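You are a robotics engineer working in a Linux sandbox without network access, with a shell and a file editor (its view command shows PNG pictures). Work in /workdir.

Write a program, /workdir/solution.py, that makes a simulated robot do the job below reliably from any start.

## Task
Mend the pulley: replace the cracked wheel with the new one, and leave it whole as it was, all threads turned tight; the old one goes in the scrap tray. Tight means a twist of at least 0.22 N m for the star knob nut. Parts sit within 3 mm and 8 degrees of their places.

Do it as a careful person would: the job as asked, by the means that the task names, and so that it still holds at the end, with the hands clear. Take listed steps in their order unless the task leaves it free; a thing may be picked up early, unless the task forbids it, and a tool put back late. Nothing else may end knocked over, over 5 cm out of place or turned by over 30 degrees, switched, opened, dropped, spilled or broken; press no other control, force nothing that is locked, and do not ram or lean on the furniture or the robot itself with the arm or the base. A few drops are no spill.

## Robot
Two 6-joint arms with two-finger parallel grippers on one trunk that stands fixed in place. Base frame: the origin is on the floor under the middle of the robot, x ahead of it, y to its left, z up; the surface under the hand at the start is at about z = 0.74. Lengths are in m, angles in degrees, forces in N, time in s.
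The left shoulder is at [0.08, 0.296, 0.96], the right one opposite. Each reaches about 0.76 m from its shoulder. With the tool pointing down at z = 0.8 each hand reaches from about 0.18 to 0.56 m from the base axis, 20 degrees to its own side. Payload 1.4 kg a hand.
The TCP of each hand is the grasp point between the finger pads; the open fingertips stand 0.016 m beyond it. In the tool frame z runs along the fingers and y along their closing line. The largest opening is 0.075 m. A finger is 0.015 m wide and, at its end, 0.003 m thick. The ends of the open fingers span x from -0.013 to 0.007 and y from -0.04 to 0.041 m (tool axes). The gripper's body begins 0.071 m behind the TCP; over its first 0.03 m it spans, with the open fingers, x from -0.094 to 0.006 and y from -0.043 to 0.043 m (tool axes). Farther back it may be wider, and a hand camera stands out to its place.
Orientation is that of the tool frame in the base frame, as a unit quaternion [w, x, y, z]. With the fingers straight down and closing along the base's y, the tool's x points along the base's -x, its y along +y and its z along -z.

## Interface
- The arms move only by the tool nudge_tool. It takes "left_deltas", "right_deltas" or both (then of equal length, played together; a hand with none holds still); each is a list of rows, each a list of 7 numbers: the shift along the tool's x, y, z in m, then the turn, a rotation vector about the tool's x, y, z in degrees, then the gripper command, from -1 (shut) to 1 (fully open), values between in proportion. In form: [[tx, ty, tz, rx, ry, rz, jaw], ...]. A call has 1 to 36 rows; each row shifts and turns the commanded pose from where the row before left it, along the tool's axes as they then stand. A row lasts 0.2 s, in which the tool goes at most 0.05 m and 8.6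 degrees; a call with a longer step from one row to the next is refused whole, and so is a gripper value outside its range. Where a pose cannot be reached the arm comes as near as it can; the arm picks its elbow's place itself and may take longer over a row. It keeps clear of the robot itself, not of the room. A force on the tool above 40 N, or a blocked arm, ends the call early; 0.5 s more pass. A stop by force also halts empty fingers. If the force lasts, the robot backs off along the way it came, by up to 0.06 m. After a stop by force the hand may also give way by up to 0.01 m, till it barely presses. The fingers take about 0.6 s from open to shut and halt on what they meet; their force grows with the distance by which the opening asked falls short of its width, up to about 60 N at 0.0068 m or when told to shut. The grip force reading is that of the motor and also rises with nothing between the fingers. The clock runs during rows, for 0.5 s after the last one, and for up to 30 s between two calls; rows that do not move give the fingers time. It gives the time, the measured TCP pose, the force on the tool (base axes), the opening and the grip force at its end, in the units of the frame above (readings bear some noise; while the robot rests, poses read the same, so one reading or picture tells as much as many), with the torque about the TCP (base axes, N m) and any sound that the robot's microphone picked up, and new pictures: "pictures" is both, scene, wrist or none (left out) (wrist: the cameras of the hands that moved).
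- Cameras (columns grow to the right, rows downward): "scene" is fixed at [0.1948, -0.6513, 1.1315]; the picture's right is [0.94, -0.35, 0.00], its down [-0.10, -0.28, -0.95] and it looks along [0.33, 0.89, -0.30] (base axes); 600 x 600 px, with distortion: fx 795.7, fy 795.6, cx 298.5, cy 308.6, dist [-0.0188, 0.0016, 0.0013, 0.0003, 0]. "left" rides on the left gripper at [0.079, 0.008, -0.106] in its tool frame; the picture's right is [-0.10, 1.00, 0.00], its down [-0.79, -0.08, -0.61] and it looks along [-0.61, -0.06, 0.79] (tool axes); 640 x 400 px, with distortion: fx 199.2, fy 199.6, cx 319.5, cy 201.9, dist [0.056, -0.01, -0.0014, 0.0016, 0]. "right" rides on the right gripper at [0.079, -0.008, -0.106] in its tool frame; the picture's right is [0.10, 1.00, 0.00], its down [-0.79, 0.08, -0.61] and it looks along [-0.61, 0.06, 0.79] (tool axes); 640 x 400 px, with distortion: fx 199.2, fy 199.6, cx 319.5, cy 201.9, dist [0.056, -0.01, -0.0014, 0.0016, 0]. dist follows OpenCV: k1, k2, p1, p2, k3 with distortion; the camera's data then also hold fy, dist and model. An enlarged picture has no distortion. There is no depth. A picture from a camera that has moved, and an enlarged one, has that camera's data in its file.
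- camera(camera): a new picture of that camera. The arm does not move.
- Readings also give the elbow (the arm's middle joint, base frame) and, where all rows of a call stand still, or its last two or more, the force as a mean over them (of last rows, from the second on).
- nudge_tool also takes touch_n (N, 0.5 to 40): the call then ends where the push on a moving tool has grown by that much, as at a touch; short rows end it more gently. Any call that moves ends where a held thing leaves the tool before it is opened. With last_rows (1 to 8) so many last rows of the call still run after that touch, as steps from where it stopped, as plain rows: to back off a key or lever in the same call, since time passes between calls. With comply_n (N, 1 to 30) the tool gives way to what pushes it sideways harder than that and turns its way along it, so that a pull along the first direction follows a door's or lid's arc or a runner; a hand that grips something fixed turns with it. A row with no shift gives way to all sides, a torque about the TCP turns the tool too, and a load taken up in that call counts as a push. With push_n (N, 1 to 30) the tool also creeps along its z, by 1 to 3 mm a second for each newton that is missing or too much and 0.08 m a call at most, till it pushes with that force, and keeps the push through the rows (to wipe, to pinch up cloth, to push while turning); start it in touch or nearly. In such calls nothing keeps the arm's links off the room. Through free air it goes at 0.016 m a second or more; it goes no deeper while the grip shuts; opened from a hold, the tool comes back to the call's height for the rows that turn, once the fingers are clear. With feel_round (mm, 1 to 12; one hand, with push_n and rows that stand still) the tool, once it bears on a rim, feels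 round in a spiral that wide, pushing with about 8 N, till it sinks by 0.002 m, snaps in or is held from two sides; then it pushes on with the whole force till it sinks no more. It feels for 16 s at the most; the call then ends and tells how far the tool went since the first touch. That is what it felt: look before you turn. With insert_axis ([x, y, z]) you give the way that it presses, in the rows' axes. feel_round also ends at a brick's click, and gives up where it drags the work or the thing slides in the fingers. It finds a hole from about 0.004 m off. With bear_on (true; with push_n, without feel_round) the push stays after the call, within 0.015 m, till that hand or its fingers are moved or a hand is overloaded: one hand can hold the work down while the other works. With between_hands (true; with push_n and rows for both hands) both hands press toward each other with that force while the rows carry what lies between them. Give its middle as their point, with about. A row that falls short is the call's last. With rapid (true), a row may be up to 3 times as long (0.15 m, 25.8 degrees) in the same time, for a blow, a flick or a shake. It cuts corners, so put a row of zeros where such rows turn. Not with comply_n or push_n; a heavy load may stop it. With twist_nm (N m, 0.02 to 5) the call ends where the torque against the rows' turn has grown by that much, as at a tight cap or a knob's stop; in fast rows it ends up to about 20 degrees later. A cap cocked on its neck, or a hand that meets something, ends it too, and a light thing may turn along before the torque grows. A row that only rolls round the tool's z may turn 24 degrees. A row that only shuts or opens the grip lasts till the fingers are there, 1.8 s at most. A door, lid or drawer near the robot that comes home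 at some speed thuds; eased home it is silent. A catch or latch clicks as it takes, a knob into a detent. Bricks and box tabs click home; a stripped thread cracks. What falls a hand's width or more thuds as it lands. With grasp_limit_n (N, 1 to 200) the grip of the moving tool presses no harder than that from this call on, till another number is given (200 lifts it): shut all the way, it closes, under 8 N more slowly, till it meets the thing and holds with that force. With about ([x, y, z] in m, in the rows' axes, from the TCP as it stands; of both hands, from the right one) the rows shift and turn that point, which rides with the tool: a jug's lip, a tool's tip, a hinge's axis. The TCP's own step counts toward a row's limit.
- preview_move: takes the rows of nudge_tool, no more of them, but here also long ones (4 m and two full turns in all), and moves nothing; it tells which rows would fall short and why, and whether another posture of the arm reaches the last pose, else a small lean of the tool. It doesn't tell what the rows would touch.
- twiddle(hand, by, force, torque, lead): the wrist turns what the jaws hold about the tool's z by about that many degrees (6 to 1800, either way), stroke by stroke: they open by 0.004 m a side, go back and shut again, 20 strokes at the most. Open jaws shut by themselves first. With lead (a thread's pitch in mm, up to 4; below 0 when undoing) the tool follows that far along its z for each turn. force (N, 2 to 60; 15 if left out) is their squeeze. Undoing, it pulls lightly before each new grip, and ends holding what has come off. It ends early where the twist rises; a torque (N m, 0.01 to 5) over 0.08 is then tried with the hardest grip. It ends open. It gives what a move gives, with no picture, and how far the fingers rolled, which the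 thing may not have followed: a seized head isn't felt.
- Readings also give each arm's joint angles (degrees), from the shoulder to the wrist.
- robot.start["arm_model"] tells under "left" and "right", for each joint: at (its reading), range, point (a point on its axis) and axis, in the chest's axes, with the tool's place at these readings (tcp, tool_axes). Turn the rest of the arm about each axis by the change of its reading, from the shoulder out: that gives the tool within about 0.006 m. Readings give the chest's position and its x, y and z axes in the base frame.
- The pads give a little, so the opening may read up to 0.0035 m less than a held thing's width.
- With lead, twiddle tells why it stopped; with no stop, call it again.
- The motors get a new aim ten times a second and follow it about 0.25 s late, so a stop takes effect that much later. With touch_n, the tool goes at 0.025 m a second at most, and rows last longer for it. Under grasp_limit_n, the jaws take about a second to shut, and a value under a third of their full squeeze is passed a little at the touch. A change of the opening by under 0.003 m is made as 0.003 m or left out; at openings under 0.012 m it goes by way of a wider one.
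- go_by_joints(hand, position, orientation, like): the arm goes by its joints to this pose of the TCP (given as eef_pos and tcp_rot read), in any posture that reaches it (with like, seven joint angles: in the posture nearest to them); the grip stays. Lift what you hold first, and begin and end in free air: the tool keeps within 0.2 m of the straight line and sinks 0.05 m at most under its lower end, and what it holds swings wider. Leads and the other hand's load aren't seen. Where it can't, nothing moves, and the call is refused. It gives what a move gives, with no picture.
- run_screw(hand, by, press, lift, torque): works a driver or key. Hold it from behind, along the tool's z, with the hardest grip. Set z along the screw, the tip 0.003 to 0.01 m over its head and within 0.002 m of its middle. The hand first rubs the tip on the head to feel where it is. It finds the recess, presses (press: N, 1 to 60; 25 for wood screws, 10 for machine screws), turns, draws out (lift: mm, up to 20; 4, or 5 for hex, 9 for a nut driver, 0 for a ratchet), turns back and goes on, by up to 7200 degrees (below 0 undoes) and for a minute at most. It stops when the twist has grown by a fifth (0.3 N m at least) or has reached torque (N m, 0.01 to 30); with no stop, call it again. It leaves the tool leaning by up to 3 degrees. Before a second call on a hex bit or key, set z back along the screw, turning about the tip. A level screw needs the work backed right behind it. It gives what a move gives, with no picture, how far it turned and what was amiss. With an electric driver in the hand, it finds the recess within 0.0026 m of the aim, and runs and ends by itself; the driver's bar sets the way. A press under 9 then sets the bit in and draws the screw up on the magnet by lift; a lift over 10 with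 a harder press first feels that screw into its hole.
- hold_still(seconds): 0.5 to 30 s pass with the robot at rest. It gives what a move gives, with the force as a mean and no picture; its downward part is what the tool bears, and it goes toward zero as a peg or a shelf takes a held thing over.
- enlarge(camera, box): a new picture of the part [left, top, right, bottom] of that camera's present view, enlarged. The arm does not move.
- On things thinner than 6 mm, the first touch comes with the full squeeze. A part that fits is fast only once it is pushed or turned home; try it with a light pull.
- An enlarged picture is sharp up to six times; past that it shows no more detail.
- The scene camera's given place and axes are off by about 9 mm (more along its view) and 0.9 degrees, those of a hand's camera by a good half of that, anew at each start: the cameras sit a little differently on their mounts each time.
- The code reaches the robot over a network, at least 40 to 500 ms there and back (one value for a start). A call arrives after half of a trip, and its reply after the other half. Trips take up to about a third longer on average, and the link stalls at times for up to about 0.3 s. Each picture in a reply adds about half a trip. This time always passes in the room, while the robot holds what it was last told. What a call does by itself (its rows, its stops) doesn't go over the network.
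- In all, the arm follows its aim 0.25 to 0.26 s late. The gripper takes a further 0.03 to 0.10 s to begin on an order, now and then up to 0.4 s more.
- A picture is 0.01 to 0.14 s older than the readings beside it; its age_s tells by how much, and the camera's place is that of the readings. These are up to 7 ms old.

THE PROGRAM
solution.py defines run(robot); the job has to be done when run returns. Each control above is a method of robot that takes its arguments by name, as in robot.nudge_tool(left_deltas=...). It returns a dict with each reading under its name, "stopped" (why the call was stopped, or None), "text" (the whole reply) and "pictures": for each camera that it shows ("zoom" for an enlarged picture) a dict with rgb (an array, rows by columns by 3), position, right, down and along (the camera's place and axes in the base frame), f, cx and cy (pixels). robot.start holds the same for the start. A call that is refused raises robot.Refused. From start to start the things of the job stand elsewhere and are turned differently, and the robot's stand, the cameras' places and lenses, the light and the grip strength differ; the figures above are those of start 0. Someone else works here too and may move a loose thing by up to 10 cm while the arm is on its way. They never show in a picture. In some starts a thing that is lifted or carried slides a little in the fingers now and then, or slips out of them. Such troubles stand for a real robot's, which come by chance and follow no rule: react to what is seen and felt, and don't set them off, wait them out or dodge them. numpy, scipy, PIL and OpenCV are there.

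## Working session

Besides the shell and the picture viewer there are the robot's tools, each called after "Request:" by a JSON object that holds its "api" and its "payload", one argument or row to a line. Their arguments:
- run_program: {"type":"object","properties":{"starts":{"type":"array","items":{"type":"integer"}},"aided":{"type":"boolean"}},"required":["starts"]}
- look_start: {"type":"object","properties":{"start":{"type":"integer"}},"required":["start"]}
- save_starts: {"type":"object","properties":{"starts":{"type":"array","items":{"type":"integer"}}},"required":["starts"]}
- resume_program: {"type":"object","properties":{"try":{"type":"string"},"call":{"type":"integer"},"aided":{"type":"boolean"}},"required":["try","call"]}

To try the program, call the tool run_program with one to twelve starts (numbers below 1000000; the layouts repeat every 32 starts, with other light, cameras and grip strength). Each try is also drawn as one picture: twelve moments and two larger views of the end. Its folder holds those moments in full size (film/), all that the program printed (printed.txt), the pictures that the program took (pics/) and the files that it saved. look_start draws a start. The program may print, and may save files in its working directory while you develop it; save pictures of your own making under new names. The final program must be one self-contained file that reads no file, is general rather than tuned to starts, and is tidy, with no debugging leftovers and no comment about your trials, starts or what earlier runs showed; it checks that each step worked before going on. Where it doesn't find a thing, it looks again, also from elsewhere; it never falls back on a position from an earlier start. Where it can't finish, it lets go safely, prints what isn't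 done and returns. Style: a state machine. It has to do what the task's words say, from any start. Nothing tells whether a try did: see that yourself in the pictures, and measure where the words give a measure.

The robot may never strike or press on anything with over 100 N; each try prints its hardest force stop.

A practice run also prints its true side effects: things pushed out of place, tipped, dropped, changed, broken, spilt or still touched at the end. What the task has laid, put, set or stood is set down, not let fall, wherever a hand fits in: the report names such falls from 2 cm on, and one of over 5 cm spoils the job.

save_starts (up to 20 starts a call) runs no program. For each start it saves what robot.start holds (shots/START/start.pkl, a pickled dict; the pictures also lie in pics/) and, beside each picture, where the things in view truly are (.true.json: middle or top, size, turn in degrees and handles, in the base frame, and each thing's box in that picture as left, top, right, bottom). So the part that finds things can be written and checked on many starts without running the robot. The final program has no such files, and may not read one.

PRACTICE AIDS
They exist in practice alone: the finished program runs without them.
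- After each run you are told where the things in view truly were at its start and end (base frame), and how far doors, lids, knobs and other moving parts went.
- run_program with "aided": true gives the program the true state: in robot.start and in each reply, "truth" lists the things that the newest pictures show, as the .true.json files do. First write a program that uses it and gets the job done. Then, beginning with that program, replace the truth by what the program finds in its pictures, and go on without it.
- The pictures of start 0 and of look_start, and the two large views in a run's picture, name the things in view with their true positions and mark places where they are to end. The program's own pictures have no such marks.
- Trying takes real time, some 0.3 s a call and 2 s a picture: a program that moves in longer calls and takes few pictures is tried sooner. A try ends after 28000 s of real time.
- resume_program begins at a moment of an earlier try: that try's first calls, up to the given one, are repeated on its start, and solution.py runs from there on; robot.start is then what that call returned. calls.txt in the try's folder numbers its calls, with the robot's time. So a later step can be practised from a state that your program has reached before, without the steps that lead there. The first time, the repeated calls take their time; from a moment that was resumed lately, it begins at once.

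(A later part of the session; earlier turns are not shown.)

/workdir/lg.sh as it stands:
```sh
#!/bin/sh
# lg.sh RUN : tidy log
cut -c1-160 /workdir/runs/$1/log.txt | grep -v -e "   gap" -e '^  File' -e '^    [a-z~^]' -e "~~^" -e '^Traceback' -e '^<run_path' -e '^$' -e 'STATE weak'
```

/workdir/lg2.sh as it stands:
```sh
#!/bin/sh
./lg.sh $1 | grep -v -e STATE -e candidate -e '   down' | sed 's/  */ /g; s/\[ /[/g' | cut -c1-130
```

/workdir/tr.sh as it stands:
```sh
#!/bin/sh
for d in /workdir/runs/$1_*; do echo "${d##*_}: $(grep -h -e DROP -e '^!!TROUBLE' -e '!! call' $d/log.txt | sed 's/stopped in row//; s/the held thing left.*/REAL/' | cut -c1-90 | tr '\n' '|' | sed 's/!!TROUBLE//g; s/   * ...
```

Request:
{"api": "run_program", "payload": {
  "starts": [23,24,26,27,28,30,31,1,13,17,4,8],
  "aided": true
}}

```text
start 23: the program ran to its end; ended at 1983 s after 1051 calls; force stops 0; side effects: none; picture: runs/032_start23/film.png
truly, at the start (base frame, m): small black wheel middle [0.505, 0.134, 0.768], turned -90.0 degrees; new wheel middle [0.483, 0.025, 0.759], turned 136.0 degrees; pulley block cover middle [0.505, 0.17, 0.793], turned -90.0 degrees; thick washer middle [0.505, 0.206, 0.798], turned -90.0 degrees; thick washer middle [0.505, 0.134, 0.798], turned -90.0 degrees; star knob nut middle [0.505, 0.206, 0.81], turned -90.0 degrees; star knob nut middle [0.505, 0.134, 0.81], turned -90.0 degrees; cracked wheel middle [0.505, 0.206, 0.768], turned -90.0 degrees; scrap top [0.515, -0.12, 0.753], turned -90.0 degrees; scrap tray middle [0.515, -0.12, 0.761], turned -90.0 degrees; pulley block base middle [0.505, 0.17, 0.778], turned -90.0 degrees; pulley project board middle [0.55, 0.17, 0.749], turned -90.0 degrees
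truly, at the end (base frame, m): small black wheel middle [0.506, 0.134, 0.768], turned -86.0 degrees; new wheel middle [0.506, 0.205, 0.768], turned 130.0 degrees; pulley block cover middle [0.506, 0.169, 0.793], turned -90.0 degrees; thick washer middle [0.506, 0.205, 0.798], turned -72.0 degrees; thick washer middle [0.506, 0.133, 0.798], turned -72.0 degrees; star knob nut middle [0.506, 0.205, 0.81], turned -109.0 degrees; star knob nut middle [0.505, 0.133, 0.81], turned -15.0 degrees; cracked wheel middle [0.522, -0.124, 0.763], turned -89.0 degrees; scrap top [0.515, -0.121, 0.753], turned -90.0 degrees
SCRAP: the cracked wheel slipped out of the fingers
SCRAP: the cracked wheel slipped out of the fingers
SCRAP: the cracked wheel slipped out of the fingers
KNOBS_ON: the knob 2 does not take the thread
The pulley is mended, its knobs are tight and the cracked wheel lies in the scrap tray.

start 24: the program ran to its end; ended at 1592 s after 808 calls; force stops 0; side effects: none; picture: runs/032_start24/film.png
truly, at the start (base frame, m): small black wheel middle [0.505, 0.034, 0.768], turned -90.0 degrees; new wheel middle [0.485, -0.095, 0.759], turned -90.0 degrees; pulley block cover middle [0.505, 0.07, 0.793], turned -90.0 degrees; thick washer middle [0.505, 0.106, 0.798], turned -90.0 degrees; thick washer middle [0.505, 0.034, 0.798], turned -90.0 degrees; star knob nut middle [0.505, 0.106, 0.81], turned -90.0 degrees; star knob nut middle [0.505, 0.034, 0.81], turned -90.0 degrees; cracked wheel middle [0.505, 0.106, 0.768], turned -90.0 degrees; scrap top [0.515, -0.22, 0.753], turned -90.0 degrees; scrap tray middle [0.515, -0.22, 0.761], turned -90.0 degrees; pulley block base middle [0.505, 0.07, 0.778], turned -90.0 degrees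; pulley project board middle [0.55, 0.07, 0.749], turned -90.0 degrees
truly, at the end (base frame, m): small black wheel middle [0.505, 0.033, 0.768], turned -91.0 degrees; new wheel middle [0.506, 0.105, 0.768], turned -69.0 degrees; pulley block cover middle [0.505, 0.069, 0.793], turned -90.0 degrees; thick washer middle [0.505, 0.105, 0.798], turned -97.0 degrees; thick washer middle [0.505, 0.033, 0.798], turned -108.0 degrees; star knob nut middle [0.506, 0.105, 0.81], turned -11.0 degrees; star knob nut middle [0.505, 0.033, 0.81], turned -10.0 degrees; cracked wheel middle [0.516, -0.222, 0.763], turned -102.0 degrees; scrap top [0.515, -0.22, 0.753], turned -90.0 degrees; scrap tray middle [0.515, -0.22, 0.761], turned -90.0 degrees
The pulley is mended, its knobs are tight and the cracked wheel lies in the scrap tray.

start 26: the program ran to its end; ended at 2120 s after 999 calls; force stops 0; side effects: none; picture: runs/032_start26/film.png
truly, at the start (base frame, m): small black wheel middle [0.505, 0.034, 0.768], turned -90.0 degrees; new wheel middle [0.494, -0.081, 0.759], turned -32.0 degrees; pulley block cover middle [0.505, 0.07, 0.793], turned -90.0 degrees; thick washer middle [0.505, 0.106, 0.798], turned -90.0 degrees; thick washer middle [0.505, 0.034, 0.798], turned -90.0 degrees; star knob nut middle [0.505, 0.106, 0.81], turned -90.0 degrees; star knob nut middle [0.505, 0.034, 0.81], turned -90.0 degrees; cracked wheel middle [0.505, 0.106, 0.768], turned -90.0 degrees; scrap top [0.515, -0.22, 0.753], turned -90.0 degrees; scrap tray middle [0.515, -0.22, 0.761], turned -90.0 degrees; pulley block base middle [0.505, 0.07, 0.778], turned -90.0 degrees; pulley project board middle [0.55, 0.07, 0.749], turned -90.0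 degrees
truly, at the end (base frame, m): small black wheel middle [0.504, 0.034, 0.768], turned -91.0 degrees; new wheel middle [0.505, 0.106, 0.768], turned -20.0 degrees; pulley block cover middle [0.505, 0.071, 0.793], turned -91.0 degrees; thick washer middle [0.506, 0.106, 0.798], turned -97.0 degrees; thick washer middle [0.504, 0.035, 0.798], turned -102.0 degrees; star knob nut middle [0.505, 0.106, 0.81], turned -27.0 degrees; star knob nut middle [0.505, 0.034, 0.81], turned 3.0 degrees; cracked wheel middle [0.517, -0.222, 0.763], turned -103.0 degrees; scrap top [0.517, -0.222, 0.753], turned -90.0 degrees; scrap tray middle [0.517, -0.222, 0.761], turned -90.0 degrees
STRIP: the washer 2 slipped out of the fingers
REBUILD: the washer 2 slipped out of the fingers
RECOVER: the knob 2 slipped out of the fingers
The pulley is mended, its knobs are tight and the cracked wheel lies in the scrap tray.

start 27: the program ran to its end; ended at 1818 s after 903 calls; force stops 0; side effects: none; picture: runs/032_start27/film.png
truly, at the start (base frame, m): small black wheel middle [0.505, 0.084, 0.768], turned -90.0 degrees; new wheel middle [0.485, -0.045, 0.759], turned -90.0 degrees; pulley block cover middle [0.505, 0.12, 0.793], turned -90.0 degrees; thick washer middle [0.505, 0.156, 0.798], turned -90.0 degrees; thick washer middle [0.505, 0.084, 0.798], turned -90.0 degrees; star knob nut middle [0.505, 0.156, 0.81], turned -90.0 degrees; star knob nut middle [0.505, 0.084, 0.81], turned -90.0 degrees; cracked wheel middle [0.505, 0.156, 0.768], turned -90.0 degrees; scrap top [0.515, -0.17, 0.753], turned -90.0 degrees; pulley block base middle [0.505, 0.12, 0.778], turned -90.0 degrees; pulley project board middle [0.55, 0.12, 0.749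], turned -90.0 degrees; scrap tray middle [0.515, -0.17, 0.761], turned -90.0 degrees
truly, at the end (base frame, m): small black wheel middle [0.505, 0.084, 0.768], turned -91.0 degrees; new wheel middle [0.505, 0.156, 0.768], turned -87.0 degrees; pulley block cover middle [0.505, 0.12, 0.793], turned -91.0 degrees; thick washer middle [0.505, 0.156, 0.798], turned -76.0 degrees; thick washer middle [0.505, 0.083, 0.798], turned -100.0 degrees; star knob nut middle [0.506, 0.156, 0.81], turned -7.0 degrees; star knob nut middle [0.505, 0.084, 0.81], turned -118.0 degrees; cracked wheel middle [0.515, -0.171, 0.763], turned -107.0 degrees; scrap top [0.515, -0.17, 0.753], turned -90.0 degrees
KNOBS_OFF: the knob 2 slipped out of the fingers
RECOVER: the knob 2 slipped out of the fingers
SCRAP: the cracked wheel slipped out of the fingers
The pulley is mended, its knobs are tight and the cracked wheel lies in the scrap tray.

start 28: the program ran to its end; ended at 1550 s after 850 calls; force stops 0; side effects: none; picture: runs/032_start28/film.png
truly, at the start (base frame, m): small black wheel middle [0.505, 0.134, 0.768], turned -90.0 degrees; new wheel middle [0.478, 0.049, 0.759], turned -173.0 degrees; pulley block cover middle [0.505, 0.17, 0.793], turned -90.0 degrees; thick washer middle [0.505, 0.206, 0.798], turned -90.0 degrees; brass spacer middle [0.505, 0.134, 0.784], turned -90.0 degrees; thick washer middle [0.505, 0.134, 0.798], turned -90.0 degrees; star knob nut middle [0.505, 0.206, 0.81], turned -90.0 degrees; star knob nut middle [0.505, 0.134, 0.81], turned -90.0 degrees; cracked wheel middle [0.505, 0.206, 0.768], turned -90.0 degrees; scrap top [0.515, -0.12, 0.753], turned -90.0 degrees; pulley block base middle [0.505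, 0.17, 0.778], turned -90.0 degrees; scrap tray middle [0.515, -0.12, 0.761], turned -90.0 degrees; pulley project board middle [0.55, 0.17, 0.749], turned -90.0 degrees
truly, at the end (base frame, m): small black wheel middle [0.504, 0.134, 0.768], turned -94.0 degrees; new wheel middle [0.505, 0.206, 0.768], turned -156.0 degrees; pulley block cover middle [0.504, 0.17, 0.793], turned -90.0 degrees; thick washer middle [0.505, 0.205, 0.798], turned -70.0 degrees; thick washer middle [0.504, 0.134, 0.798], turned -89.0 degrees; star knob nut middle [0.505, 0.206, 0.81], turned 12.0 degrees; star knob nut middle [0.505, 0.134, 0.81], turned 2.0 degrees; cracked wheel middle [0.518, -0.123, 0.763], turned -120.0 degrees; scrap top [0.515, -0.12, 0.753], turned -90.0 degrees
KNOBS_ON: the knob 1 does not take the thread
The pulley is mended, its knobs are tight and the cracked wheel lies in the scrap tray.

start 30: the program ran to its end; ended at 1571 s after 758 calls; force stops 0; side effects: none; picture: runs/032_start30/film.png
truly, at the start (base frame, m): small black wheel middle [0.505, 0.084, 0.768], turned -90.0 degrees; new wheel middle [0.479, -0.02, 0.759], turned 69.0 degrees; pulley block cover middle [0.505, 0.12, 0.793], turned -90.0 degrees; thick washer middle [0.505, 0.156, 0.798], turned -90.0 degrees; thick washer middle [0.505, 0.084, 0.798], turned -90.0 degrees; star knob nut middle [0.505, 0.156, 0.81], turned -90.0 degrees; star knob nut middle [0.505, 0.084, 0.81], turned -90.0 degrees; cracked wheel middle [0.505, 0.156, 0.768], turned -90.0 degrees; scrap top [0.515, -0.17, 0.753], turned -90.0 degrees; pulley block base middle [0.505, 0.12, 0.778], turned -90.0 degrees; scrap tray middle [0.515, -0.17, 0.761], turned -90.0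 degrees; pulley project board middle [0.55, 0.12, 0.749], turned -90.0 degrees
truly, at the end (base frame, m): small black wheel middle [0.505, 0.084, 0.768], turned -92.0 degrees; new wheel middle [0.505, 0.155, 0.768], turned 74.0 degrees; pulley block cover middle [0.505, 0.119, 0.793], turned -90.0 degrees; thick washer middle [0.505, 0.155, 0.798], turned -90.0 degrees; thick washer middle [0.505, 0.084, 0.798], turned -104.0 degrees; star knob nut middle [0.506, 0.155, 0.81], turned 2.0 degrees; star knob nut middle [0.505, 0.083, 0.81], turned -2.0 degrees; cracked wheel middle [0.515, -0.172, 0.763], turned -97.0 degrees; scrap top [0.515, -0.17, 0.753], turned -90.0 degrees
The pulley is mended, its knobs are tight and the cracked wheel lies in the scrap tray.

start 31: the program ran to its end; ended at 1644 s after 831 calls; force stops 0; side effects: none; picture: runs/032_start31/film.png
truly, at the start (base frame, m): small black wheel middle [0.505, 0.084, 0.768], turned -90.0 degrees; new wheel middle [0.485, -0.045, 0.759], turned -90.0 degrees; pulley block cover middle [0.505, 0.12, 0.793], turned -90.0 degrees; thick washer middle [0.505, 0.156, 0.798], turned -90.0 degrees; thick washer middle [0.505, 0.084, 0.798], turned -90.0 degrees; star knob nut middle [0.505, 0.156, 0.81], turned -90.0 degrees; star knob nut middle [0.505, 0.084, 0.81], turned -90.0 degrees; cracked wheel middle [0.505, 0.156, 0.768], turned -90.0 degrees; scrap top [0.515, -0.17, 0.753], turned -90.0 degrees; pulley block base middle [0.505, 0.12, 0.778], turned -90.0 degrees; scrap tray middle [0.515, -0.17, 0.761], turned -90.0 degrees; pulley project board middle [0.55, 0.12, 0.749], turned -90.0 degrees
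truly, at the end (base frame, m): small black wheel middle [0.505, 0.084, 0.768], turned -91.0 degrees; new wheel middle [0.506, 0.156, 0.768], turned -86.0 degrees; pulley block cover middle [0.505, 0.121, 0.793], turned -91.0 degrees; thick washer middle [0.505, 0.156, 0.798], turned -90.0 degrees; thick washer middle [0.504, 0.083, 0.798], turned -104.0 degrees; star knob nut middle [0.505, 0.156, 0.81], turned 5.0 degrees; star knob nut middle [0.505, 0.084, 0.81], turned -2.0 degrees; cracked wheel middle [0.517, -0.171, 0.763], turned -104.0 degrees; scrap top [0.515, -0.17, 0.753], turned -90.0 degrees
SCRAP: the cracked wheel is not where it should be
The pulley is mended, its knobs are tight and the cracked wheel lies in the scrap tray.

start 1: the program ran to its end; ended at 2669 s after 1123 calls; force stops 0; side effects: none; picture: runs/032_start1/film.png
truly, at the start (base frame, m): small black wheel middle [0.555, 0.134, 0.768], turned -90.0 degrees; new wheel middle [0.535, 0.005, 0.759], turned -90.0 degrees; pulley block cover middle [0.555, 0.17, 0.793], turned -90.0 degrees; thick washer middle [0.555, 0.206, 0.798], turned -90.0 degrees; thick washer middle [0.555, 0.134, 0.798], turned -90.0 degrees; star knob nut middle [0.555, 0.206, 0.81], turned -90.0 degrees; star knob nut middle [0.555, 0.134, 0.81], turned -90.0 degrees; cracked wheel middle [0.555, 0.206, 0.768], turned -90.0 degrees; scrap top [0.565, -0.12, 0.753], turned -90.0 degrees; scrap tray middle [0.565, -0.12, 0.761], turned -90.0 degrees; pulley block base middle [0.555, 0.17, 0.778], turned -90.0 degrees; pulley project board middle [0.6, 0.17, 0.749], turned -90.0 degrees
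truly, at the end (base frame, m): small black wheel middle [0.554, 0.134, 0.768], turned -90.0 degrees; new wheel middle [0.555, 0.206, 0.768], turned -99.0 degrees; pulley block cover middle [0.554, 0.17, 0.793], turned -91.0 degrees; thick washer middle [0.555, 0.206, 0.798], turned -82.0 degrees; thick washer middle [0.554, 0.134, 0.798], turned -105.0 degrees; star knob nut middle [0.555, 0.206, 0.81], turned -30.0 degrees; star knob nut middle [0.555, 0.134, 0.81], turned 171.0 degrees; cracked wheel middle [0.566, -0.121, 0.763], turned -73.0 degrees; scrap top [0.566, -0.12, 0.753], turned -90.0 degrees
STRIP: the cover slipped out of the fingers
RECOVER: the knob 2 slipped out of the fingers
SCRAP: the cracked wheel slipped out of the fingers
KNOBS_ON: the knob 1 slipped out of the fingers
The pulley is mended, its knobs are tight and the cracked wheel lies in the scrap tray.

start 13: the program ran to its end; ended at 853 s after 411 calls; force stops 0; side effects: none; picture: runs/032_start13/film.png
truly, at the start (base frame, m): small black wheel middle [0.505, 0.084, 0.768], turned -90.0 degrees; new wheel middle [0.494, -0.061, 0.759], turned 61.0 degrees; pulley block cover middle [0.505, 0.12, 0.793], turned -90.0 degrees; thick washer middle [0.505, 0.156, 0.798], turned -90.0 degrees; brass spacer middle [0.505, 0.084, 0.784], turned -90.0 degrees; thick washer middle [0.505, 0.084, 0.798], turned -90.0 degrees; star knob nut middle [0.505, 0.156, 0.81], turned -90.0 degrees; star knob nut middle [0.505, 0.084, 0.81], turned -90.0 degrees; cracked wheel middle [0.505, 0.156, 0.768], turned -90.0 degrees; scrap top [0.515, -0.17, 0.753], turned -90.0 degrees; scrap tray middle [0.515, -0.17, 0.761], turned -90.0 degrees; pulley block base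 middle [0.505, 0.12, 0.778], turned -90.0 degrees; pulley project board middle [0.55, 0.12, 0.749], turned -90.0 degrees
truly, at the end (base frame, m): small black wheel middle [0.505, 0.084, 0.768], turned -90.0 degrees; new wheel middle [0.494, -0.061, 0.759], turned 61.0 degrees; pulley block cover middle [0.507, 0.34, 0.761], turned -90.0 degrees; brass spacer middle [0.426, 0.108, 0.755], turned -115.0 degrees; thick washer middle [0.429, 0.28, 0.751], turned -75.0 degrees; brass spacer middle [0.505, 0.084, 0.784], turned -90.0 degrees; thick washer middle [0.429, 0.331, 0.751], turned -59.0 degrees; star knob nut middle [0.433, 0.221, 0.759], turned -29.0 degrees; star knob nut middle [0.424, 0.161, 0.759], turned -37.0 degrees; cracked wheel middle [0.436, 0.009, 0.759], turned -94.0 degrees; scrap top [0.515, -0.17, 0.753], turned -90.0 degrees; scrap tray middle [0.515, -0.17, 0.761], turned -90.0 degrees
SCRAP: the cracked wheel cannot be reached
SCRAP: the cracked wheel cannot be reached
SCRAP: the cracked wheel cannot be reached
EXC RuntimeError('same trouble again')

start 17: the program ran to its end; ended at 1466 s after 400 calls; force stops 0; side effects: pb knob on the floor; picture: runs/032_start17/film.png
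truly, at the start (base frame, m): small black wheel middle [0.505, 0.034, 0.768], turned -90.0 degrees; new wheel middle [0.485, -0.095, 0.759], turned -90.0 degrees; pulley block cover middle [0.505, 0.07, 0.793], turned -90.0 degrees; thick washer middle [0.505, 0.106, 0.798], turned -90.0 degrees; thick washer middle [0.505, 0.034, 0.798], turned -90.0 degrees; star knob nut middle [0.505, 0.106, 0.81], turned -90.0 degrees; star knob nut middle [0.505, 0.034, 0.81], turned -90.0 degrees; cracked wheel middle [0.505, 0.106, 0.768], turned -90.0 degrees; scrap top [0.515, -0.22, 0.753], turned -90.0 degrees; pulley block base middle [0.505, 0.07, 0.778], turned -90.0 degrees; pulley project board middle [0.55, 0.07, 0.749], turned -90.0 degrees; scrap tray middle [0.515, -0.22, 0.761], turned -90.0 degrees
truly, at the end (base frame, m): small black wheel middle [0.505, 0.035, 0.768], turned -90.0 degrees; new wheel middle [0.485, -0.095, 0.759], turned -90.0 degrees; pulley block cover middle [0.506, 0.071, 0.793], turned -90.0 degrees; thick washer middle [0.505, 0.107, 0.798], turned -90.0 degrees; thick washer middle [0.506, 0.035, 0.798], turned -90.0 degrees; star knob nut middle [0.434, 0.17, 0.759], turned -33.0 degrees; cracked wheel middle [0.505, 0.107, 0.768], turned -90.0 degrees; scrap top [0.515, -0.22, 0.753], turned -90.0 degrees; pulley block base middle [0.505, 0.071, 0.778], turned -90.0 degrees; pulley project board middle [0.55, 0.07, 0.749], turned -90.0 degrees; pulley block leaflet middle [0.826, 0.049, 0.873], turned -90.0 degrees; orange team t-shirt middle [0.839, 0.5, 0.775], its own corners (two of the hem, then the upper outer ends) [[0.758, 0.505, 0.742], [0.834, 0.523, 0.741], [0.855, 0.402, 0.741], [0.778, 0.573, 0.743]], the middle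 of its top edge [0.931, 0.447, 0.742], 17% lying open
KNOBS_OFF: the knob 2 slipped out of the fingers
RECOVER: the knob 2 slipped out of the fingers
RECOVER: the knob 2 is nowhere to be seen
RECOVER: the knob 2 is nowhere to be seen
EXC RuntimeError('same trouble again')

start 4: the program ran to its end; ended at 2139 s after 1026 calls; force stops 0; side effects: none; picture: runs/032_start4/film.png
truly, at the start (base frame, m): small black wheel middle [0.505, 0.084, 0.768], turned -90.0 degrees; new wheel middle [0.485, -0.045, 0.759], turned -90.0 degrees; pulley block cover middle [0.505, 0.12, 0.793], turned -90.0 degrees; thick washer middle [0.505, 0.156, 0.798], turned -90.0 degrees; thick washer middle [0.505, 0.084, 0.798], turned -90.0 degrees; star knob nut middle [0.505, 0.156, 0.81], turned -90.0 degrees; star knob nut middle [0.505, 0.084, 0.81], turned -90.0 degrees; cracked wheel middle [0.505, 0.156, 0.768], turned -90.0 degrees; scrap top [0.515, -0.17, 0.753], turned -90.0 degrees; pulley block base middle [0.505, 0.12, 0.778], turned -90.0 degrees; pulley project board middle [0.55, 0.12, 0.749], turned -90.0 degrees; scrap tray middle [0.515, -0.17, 0.761], turned -90.0 degrees
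truly, at the end (base frame, m): small black wheel middle [0.505, 0.083, 0.768], turned -90.0 degrees; new wheel middle [0.505, 0.155, 0.768], turned -85.0 degrees; pulley block cover middle [0.506, 0.119, 0.793], turned -91.0 degrees; thick washer middle [0.506, 0.155, 0.798], turned -17.0 degrees; thick washer middle [0.505, 0.084, 0.798], turned -139.0 degrees; star knob nut middle [0.506, 0.156, 0.81], turned -113.0 degrees; star knob nut middle [0.505, 0.084, 0.81], turned -3.0 degrees; cracked wheel middle [0.514, -0.17, 0.763], turned -97.0 degrees; scrap top [0.515, -0.17, 0.753], turned -90.0 degrees
KNOBS_OFF: the knob 1 slipped out of the fingers
STRIP: the washer 1 slipped out of the fingers
STRIP: the washer 2 slipped out of the fingers
REBUILD: the cover slipped out of the fingers
The pulley is mended, its knobs are tight and the cracked wheel lies in the scrap tray.

start 8: the program ran to its end; ended at 1941 s after 878 calls; force stops 0; side effects: none; picture: runs/032_start8/film.png
truly, at the start (base frame, m): small black wheel middle [0.505, 0.084, 0.768], turned -90.0 degrees; new wheel middle [0.476, -0.06, 0.759], turned 143.0 degrees; pulley block cover middle [0.505, 0.12, 0.793], turned -90.0 degrees; thick washer middle [0.505, 0.156, 0.798], turned -90.0 degrees; thick washer middle [0.505, 0.084, 0.798], turned -90.0 degrees; star knob nut middle [0.505, 0.156, 0.81], turned -90.0 degrees; star knob nut middle [0.505, 0.084, 0.81], turned -90.0 degrees; cracked wheel middle [0.505, 0.156, 0.768], turned -90.0 degrees; scrap top [0.515, -0.17, 0.753], turned -90.0 degrees; pulley block base middle [0.505, 0.12, 0.778], turned -90.0 degrees; scrap tray middle [0.515, -0.17, 0.761], turned -90.0 degrees; pulley project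 board middle [0.55, 0.12, 0.749], turned -90.0 degrees
truly, at the end (base frame, m): small black wheel middle [0.505, 0.085, 0.768], turned -92.0 degrees; new wheel middle [0.505, 0.157, 0.768], turned 152.0 degrees; pulley block cover middle [0.505, 0.121, 0.793], turned -91.0 degrees; thick washer middle [0.506, 0.157, 0.798], turned -95.0 degrees; thick washer middle [0.504, 0.084, 0.798], turned -92.0 degrees; star knob nut middle [0.505, 0.156, 0.81], turned 6.0 degrees; star knob nut middle [0.505, 0.084, 0.81], turned 31.0 degrees; cracked wheel middle [0.518, -0.17, 0.763], turned -95.0 degrees; scrap top [0.514, -0.17, 0.753], turned -90.0 degrees
STRIP: the cover slipped out of the fingers
SCRAP: the cracked wheel slipped out of the fingers
SCRAP: the cracked wheel is not where it should be
KNOBS_ON: the knob 2 slipped out of the fingers
The pulley is mended, its knobs are tight and the cracked wheel lies in the scrap tray.
```

```bash
cd /workdir; ./tr.sh 032; ./lg2.sh 032_start13 | tail -40
```

```text
start1: WITH DROPS| DROP cover row 1 of 17| STRIP cover SLIP| DROP knob 2 row 8 of 12| RECOVER knob 2 SLIP| DROP cracked wheel row 5 of 26| SCRAP cracked wheel SLIP| DROP knob 1 row 7 of 14| KNOBS_ON knob 1 SLIP|
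start13:  SCRAP cracked wheel cannot be reached| SCRAP cracked wheel cannot be reached| SCRAP cracked wheel cannot be reached|
start17: WITH DROPS| DROP knob 2 row 2 of 11| KNOBS_OFF knob 2 SLIP| DROP knob 2 row 0 of 5| RECOVER knob 2 SLIP| RECOVER knob 2 is nowhere to be seen| RECOVER knob 2 is nowhere to be seen|
start23: WITH DROPS| DROP cracked wheel row 5 of 8| SCRAP cracked wheel SLIP| DROP cracked wheel row 5 of 8| SCRAP cracked wheel SLIP| DROP cracked wheel row 14 of 25| SCRAP cracked wheel SLIP| KNOBS_ON knob 2 does not take thread|
start24: 
start26: WITH DROPS| DROP washer 2 row 13 of 20| STRIP washer 2 SLIP| DROP washer 2 row 6 of 14| REBUILD washer 2 SLIP| DROP knob 2 row 3 of 5| RECOVER knob 2 SLIP|
start27: WITH DROPS| DROP knob 2 row 5 of 11| KNOBS_OFF knob 2 SLIP| DROP knob 2 row 6 of 15| RECOVER knob 2 SLIP| DROP cracked wheel row 5 of 7| SCRAP cracked wheel SLIP|
start28:  KNOBS_ON knob 1 does not take thread|
start30: 
start31:  SCRAP cracked wheel GONE|
start4: WITH DROPS| DROP knob 1 row 3 of 10| KNOBS_OFF knob 1 SLIP| DROP washer 1 row 3 of 12| STRIP washer 1 SLIP| DROP washer 2 row 5 of 18| STRIP washer 2 SLIP| DROP cover row 6 of 17| REBUILD cover SLIP|
start8: WITH DROPS| DROP cover row 1 of 5| STRIP cover SLIP| DROP cracked wheel row 0 of 8| DROP cracked wheel row 5 of 7| SCRAP cracked wheel SLIP| SCRAP cracked wheel GONE| DROP knob 2 row 8 of 11| KNOBS_ON knob 2 SLIP|
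 load 0.81 270 [-73.46 -109.4 32.57] change [-0.14 0.02 -0.13 0.13 0.28 0. ] TRUE [-73. -110. 32.] t0
 sight spacer 1 0.76 97 [-79.18 -12.12 -0.02] lean 0.0 TRUE [-79. -12. 0.] t0
 sight cracked wheel 0.72 292 [-69.85 -111.71 0.02] lean 0.0 TRUE [-70. -112. 0.] t0
pick cracked wheel right merit -17.4 heading 39 tilt 14
!!TROUBLE SCRAP the cracked wheel cannot be reached
== RECOVER
== SCRAP
pick cracked wheel left merit 10.0 heading -39 tilt 14
 sight cracked wheel 0.70 290 [-69.74 -111.91 0.02] lean 0.0 TRUE [-70. -112. 0.] t0
 sight new wheel 0.63 293 [-10.85 -181.68 0.03] lean 0.2 TRUE [-11. -181. 0.] t0
 sight spacer 1 0.72 79 [-79.46 -11.8 -0.01] lean 0.0 TRUE [-79. -12. 0.] t0
 sight cracked wheel 0.81 582 [-69.67 -111.65 0.04] lean 0.1 TRUE [-70. -112. 0.] t0
 at [-0.52 0.48 -0.03 -0.15 0.13 -0.27] F [-1.9 2.3 2.3]
 gripped 0.81 [0.39 0.08 0.01 0.17 0.05 -0. ]
 load 0.80 273 [-72.32 -108.15 32.56] change [-0.16 0.01 -0.12 0.13 0.08 -0. ] TRUE [-72. -108. 33.] t1
 sight new wheel 0.65 190 [-10.87 -181.59 0.02] lean 0.1 TRUE [-11. -181. 0.] t0
 sight spacer 1 0.70 97 [-79.15 -12.22 -0.02] lean 0.0 TRUE [-79. -12. 0.] t0
 sight cracked wheel 0.70 290 [-70.07 -110.64 0.01] lean 0.0 TRUE [-70. -111. 0.] t0
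pick cracked wheel right merit -17.4 heading 39 tilt 14
!!TROUBLE SCRAP the cracked wheel cannot be reached
== RECOVER
== SCRAP
pick cracked wheel left merit 10.0 heading -38 tilt 14
 sight cracked wheel 0.72 290 [-70.1 -110.82 0.03] lean 0.0 TRUE [-70. -111. 0.] t0
 sight new wheel 0.58 294 [-10.68 -181.77 0.03] lean 0.2 TRUE [-11. -181. 0.] t0
 sight new wheel 0.69 586 [-10.47 -181.55 0.09] lean 0.3 TRUE [-11. -181. 0.] t0
 sight spacer 1 0.71 94 [-79.2 -12.23 -0.02] lean 0.0 TRUE [-79. -12. 0.] t0
 sight cracked wheel 0.79 582 [-69.9 -110.75 0.04] lean 0.1 TRUE [-70. -111. 0.] t0
 at [0.32 -0.41 0.16 -0.21 0.09 -0.1 ] F [-0.8 0.7 0.6]
 gripped 0.83 [-0.1 0.01 -0.01 0.07 0.05 -0. ]
 load 0.78 272 [-74.89 -108.39 28.67] change [-0.19 -0.03 -0.12 0.03 0.18 0. ] TRUE [-75. -109. 28.] t1
 sight new wheel 0.67 221 [-10.75 -181.73 0.02] lean 0.1 TRUE [-11. -181. 0.] t0
 sight spacer 1 0.75 97 [-79.17 -12.17 -0.02] lean 0.0 TRUE [-79. -12. 0.] t0
 sight cracked wheel 0.71 292 [-69.33 -110.73 0.02] lean 0.0 TRUE [-69. -111. 0.] t0
pick cracked wheel right merit -17.4 heading 39 tilt 14
!!TROUBLE SCRAP the cracked wheel cannot be reached
During handling of the above exception, another exception occurred:
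 ~^^^^^^^
 ^^^^^^^^^^^^^^^^^^^^^^^^^
RuntimeError: same trouble again
```

```bash
cd /workdir; ./lg.sh 032_start28 | grep -v STATE | sed 's/  */ /g; s/\[ /[/g' | awk '/== KNOBS_ON/{f=1} f' | head -110 | cut -c1-150
```

```text
== KNOBS_ON
pick knob 1 left merit 10.0 heading -4 tilt 14
 sight knob 1 0.93 143 [-70.71 100.19 -0.01] lean 0.0 TRUE [-71. 100. -0.5] t0
 sight knob 2 0.93 135 [-83.57 40.28 -0.03] lean 0.0 TRUE [-84. 40. -0.5] t0
 sight knob 1 0.89 288 [-70.66 100.11 -0.04] lean 0.1 TRUE [-71. 100. -0.5] t0
 at [0.35 0.14 0.37 -0.19 0.08 0.1 ] F [0.1 -0.1 -1.6]
 gripped 0.79 [-0.05 1.14 -0.03 0.15 0.84 1.6 ]
 load 0.79 139 [1.08 35.24 74.11] change [-0.15 -0.16 -0.28 -1.13 0.94 -0.35] TRUE [2. 36. 74.5] t1
 load 0.80 276 [-0.79 36.47 63.29] change [0.03 0.22 0.23 0.8 -0.49 -0.41] TRUE [0. 37. 63.5] t2
 down [-0.92 35.55 56.57] F [-0.6 0.3 2.9] strain [0.28 2.26 -4.78]
 down [-0.91 35.55 56.46] F [-0.9 -0.9 3.3] strain [0.63 2.39 -7.76]
 down [-0.76 35.73 56.45] F [0. 0.2 5.7] strain [0.88 2.32 -10.66]
 load 0.79 242 [-0.77 35.07 56.84] change [0.23 0.05 0.26 -2.53 1.81 5.58] TRUE [1. 36. 56.5] t1
 landed [-1.1 -1.91 1.87] aside (0, 0)
 pull 4.1 [0.6 0.1 -0.7]
 block 0.79 [-0.39 -0.13 -0.01 -0.52 0.49 -0.26]
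 load 0.81 242 [-2.02 35.68 60.59] change [-0.08 0.06 -0.01 0.25 0.26 0.64] TRUE [-1. 37. 59.5] t1
 down [-1.18 36.3 57.01] F [1.3 -1.6 2.4] strain [4.26 5.06 -3.26]
 down [-1.28 35.45 56.81] F [-0.5 0.2 2.9] strain [4.45 5.62 -6.61]
 down [-1.28 34.95 56.7 ] F [-0.2 0.3 4.8] strain [4.01 5.61 -9.86]
 load 0.82 242 [-1.41 34.77 56.42] change [-0.16 -0.15 -0.32 -0.77 1.22 0.11] TRUE [0. 36. 55.5] t0
 landed [-1.22 -0.61 1.39] aside (0, 0)
 pull 5.5 [0.2 0.2 -0.7]
 block 0.82 [-0.38 -0.09 0.04 -0.53 0.51 -0.22]
 load 0.79 242 [2.74 36.37 61.85] change [-0.11 0.06 -0.06 0.02 0.19 -0.07] TRUE [4. 37. 61.5] t1
 down [-1.58 34.92 56.65] F [-0.8 0.9 0. ] strain [1.19 1.61 -0.72]
 down [-1.18 34.78 56.47] F [0.5 0.7 -0.2] strain [1.61 2.15 -3.92]
 down [-1.46 34.84 56.5 ] F [-0.6 -0.7 4.7] strain [2.71 2.45 -6.77]
 load 0.81 244 [-1.55 34.95 56.33] change [-0.15 -0.07 -0.24 -0.48 0.93 -0.95] TRUE [-1. 36. 56.5] t0
 landed [-0.16 -0.22 1.36] aside (0, 0)
 pull 7.7 [0.3 0.5 -1.6]
 block 0.85 [1.2 0.44 -0.86 0.89 -0.59 0.55]
 load 0.82 244 [-0.56 34.63 63.46] change [0. 0.01 0.01 0.05 -0.03 0.08] TRUE [0. 35. 63.5] t0
 down [-1.35 35.29 57.17] F [-1.4 0.4 2.2] strain [-4.55 2.43 -4.93]
 down [-1.3 35.33 57.07] F [-1.6 1.1 3.4] strain [-4.63 2.31 -8.58]
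 down [-1.57 35.23 56.67] F [-0.2 0. 4.5] strain [-4.14 2.47 -11.75]
 load 0.78 240 [-1.13 35.21 57.56] change [0.12 0.18 0.34 1.95 -1.68 0.2 ] TRUE [0. 36. 56.5] t5
 landed [-1.5 -1.05 2.4 ] aside (-1.2, 0)
 pull 4.8 [-1.1 0.9 -0.7]
 block 0.83 [0.25 0.73 -0.27 -0.08 0.11 -0.04]
 load 0.81 240 [-4.62 36.16 61.72] change [0.03 -0. 0.03 -0.07 -0.02 0.17] TRUE [-4. 37. 61.5] t4
 down [1.37 37.47 57.8 ] F [0.5 0. 3. ] strain [-0.62 2.51 -5.86]
 down [1.37 37.37 57.55] F [0. 0.3 5. ] strain [-0.42 2.28 -9.95]
 load 0.81 240 [1.24 36.7 58.01] change [-0.04 0.01 -0.03 0.1 0.1 -0.49] TRUE [2. 38. 57.5] t2
 landed [0.62 -0.48 3.03] aside (1.2, 0)
 pull 5.3 [-0.1 -0.3 -0.6]
 block 0.81 [0.07 0.06 -0.28 0.07 0.13 0.1 ]
 load 0.82 240 [0.04 37. 63.02] change [0.04 -0.03 0.01 -0.12 -0.15 0.09] TRUE [1. 38. 62.5] t1
 down [0.68 38.2 58.41] F [5. -0.9 2.4] strain [0.1 3.59 -1.75]
 down [0.78 38.22 57.9 ] F [-1.9 0.2 2.6] strain [0.06 3.7 -6.16]
 down [0.94 38.23 57.69] F [-2.5 -0.2 4.1] strain [-0.26 4. -10.55]
 load 0.80 240 [0.53 37.66 57.99] change [-0.04 0.04 -0.01 0.23 0.18 0.03] TRUE [2. 39. 57.5] t2
 landed [-0.13 0.46 3.02] aside (0, 1.2)
 pull 6.8 [-0.9 -0.5 -0.8]
 block 0.82 [0.03 -0.04 -0.15 -0.03 0.18 0.04]
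 load 0.76 240 [-1.39 39.33 64.35] change [-0. 0.01 0. 0.06 0.05 0.16] TRUE [0. 40. 63.5] t1
 down [0.64 35.28 57.73] F [-1.7 -0.2 0.8] strain [0.46 0.65 -3.53]
 down [-0.44 36.59 56.6 ] F [-2. -0.7 1.3] strain [1.65 0.53 -6.69]
 down [-0.22 36.5 56.48] F [-2.2 -1.2 2.5] strain [2.23 0.33 -9.65]
 down [-0.25 36.17 56.41] F [-0.5 -1.6 4.2] strain [2.95 0.28 -12.45]
 load 0.80 244 [-0.8 34.82 56.38] change [-0.1 -0.2 -0.31 -1.68 1.15 0.09] TRUE [0. 36. 55.5] t0
 landed [-0.17 -1.05 1.43] aside (0, -1.2)
 pull 7.4 [0.5 0.3 -1.2]
 block 0.81 [0.5 -0.03 -0.51 0.2 -0.15 0.19]
!!TROUBLE KNOBS_ON the knob 1 does not take the thread
== RECOVER
 sight knob 2 0.95 135 [-83.54 40.11 -0.01] lean 0.0 TRUE [-84. 40. -0.5] t0
 load 0.83 122 [-82.09 97.19 36.42] change [-0.09 -0.13 -0.1 -0.33 -0.14 -0.49] TRUE [-81. 97. 36.5] t1
 sight knob 2 0.89 141 [-83.46 40.2 -0.02] lean 0.0 TRUE [-84. 40. -0.5] t0
 down [-80.7 100.25 -0.01] F [-0.4 -0.1 0.8] strain [-1.58 1.26 -1.99]
 down [-80.84 100.23 0.13] F [-0.3 0.1 4.4] strain [-1.66 1.63 -5.09]
 sight knob 1 0.89 135 [-80.16 100.24 -0.02] lean 0.0 TRUE [-80. 100. -0.5] t0
== KNOBS_ON
pick knob 1 left merit 10.0 heading -4 tilt 14
 sight knob 1 0.87 135 [-80.09 100.23 -0.01] lean 0.0 TRUE [-80. 100. -0.5] t0
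 sight knob 2 0.92 135 [-83.5 40.31 -0.02] lean 0.0 TRUE [-84. 40. -0.5] t0
 sight knob 1 0.89 270 [-80.04 100.17 -0.05] lean 0.1 TRUE [-80. 100. -0.5] t0
 at [0.06 -0.93 0.12 0.16 0.14 -0.06] F [0.1 0.4 0.8]
 gripped 0.78 [-0.25 -1.3 -0.03 0.06 0.78 0.69]
 load 0.80 119 [0.88 36.34 74.24] change [-0.15 -0.04 -0.17 -0.19 1.21 -0.38] TRUE [1. 37. 74.5] t1
 load 0.84 232 [-1.37 36.82 61.33] change [0.06 0.09 0.13 0.26 -1.05 -0.31] TRUE [-1. 37. 61.5] t2
 down [-0.14 35.29 56.2 ] F [0.1 1.1 -0.1] strain [-0.11 1.43 -3.5 ]
 down [-0.13 35.3 55.74] F [1.9 0.7 2.8] strain [-0.47 1.73 -6. ]
 down [-0.06 35.39 55.85] F [1.3 0.7 2.8] strain [-1.03 1.22 -9.1 ]
 down [-0.4 35.43 55.86] F [1.8 -0.3 5.2] strain [-1.03 1.33 -12. ]
 load 0.82 236 [-0.22 35.46 55.85] change [-0.06 -0.04 -0.09 -0.68 0.87 -0.16] TRUE [0. 36. 56.5] t0
 landed [0.34 -0.24 0.85] aside (0, 0)
 stroke -120 False Tz 0.03 rise -1.0 F [-1.8 0.3 5.5]
 pull 0.3 [-1.9 -0.1 -5. ]
 sight knob 1 0.65 138 [-0.73 35.92 55.06] lean 0.2 TRUE [0. 36. 55.5] t0
 stroke -119 False Tz 0.07 rise -0.7 F [-2.5 -0.1 -0.9]
 sight knob 1 0.70 140 [0.99 36.41 54.27] lean 0.2 TRUE [1. 36. 55.5] t0
 stroke -120 False Tz 0.03 rise -0.7 F [-1.1 -0.1 -0.4]
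 sight knob 1 0.66 139 [0.14 35.96 54.27] lean 0.1 TRUE [1. 36. 54.5] t0
 stroke -120 False Tz 0.04 rise -0.7 F [0.2 0.3 1.6]
 sight knob 1 0.64 139 [-0.05 35.94 53.98] lean 0.3 TRUE [1. 36. 54.5] t0
 stroke -120 False Tz 0.05 rise -0.8 F [-1.5 0.3 1.1]
 sight knob 1 0.69 138 [0.12 35.95 53.46] lean 0.3 TRUE [1. 36. 53.5] t0
 stroke -120 False Tz 0.05 rise -0.5 F [-2. 0.7 0.1]
 sight knob 1 0.68 139 [0.31 35.75 52.97] lean 0.2 TRUE [1. 36. 53.5] t0
 stroke -120 False Tz 0.07 rise -0.6 F [-0.6 0.1 1.1]
 sight knob 1 0.73 139 [0.98 36.43 52.19] lean 0.2 TRUE [1. 36. 53.5] t0
 stroke -120 False Tz 0.05 rise -0.7 F [-0.2 -0.2 1.3]
 sight knob 1 0.67 138 [-0.2 35.81 52.26] lean 0.4 TRUE [1. 36. 52.5] t0
 stroke -119 False Tz 0.06 rise -0.6 F [-1.2 1.4 0.8]
 sight knob 1 0.73 139 [1.05 36.41 51.24] lean 0.2 TRUE [1. 36. 52.5] t0
 stroke -119 False Tz 0.13 rise -0.7 F [0.1 -0.4 1.1]
 sight knob 1 0.69 139 [-0.21 35.75 51.46] lean 0.3 TRUE [1. 36. 51.5] t0
 stroke -119 False Tz 0.06 rise -0.6 F [-0.6 0.7 1.3]
 sight knob 1 0.72 138 [-0.25 35.77 51.19] lean 0.4 TRUE [1. 36. 51.5] t0
```

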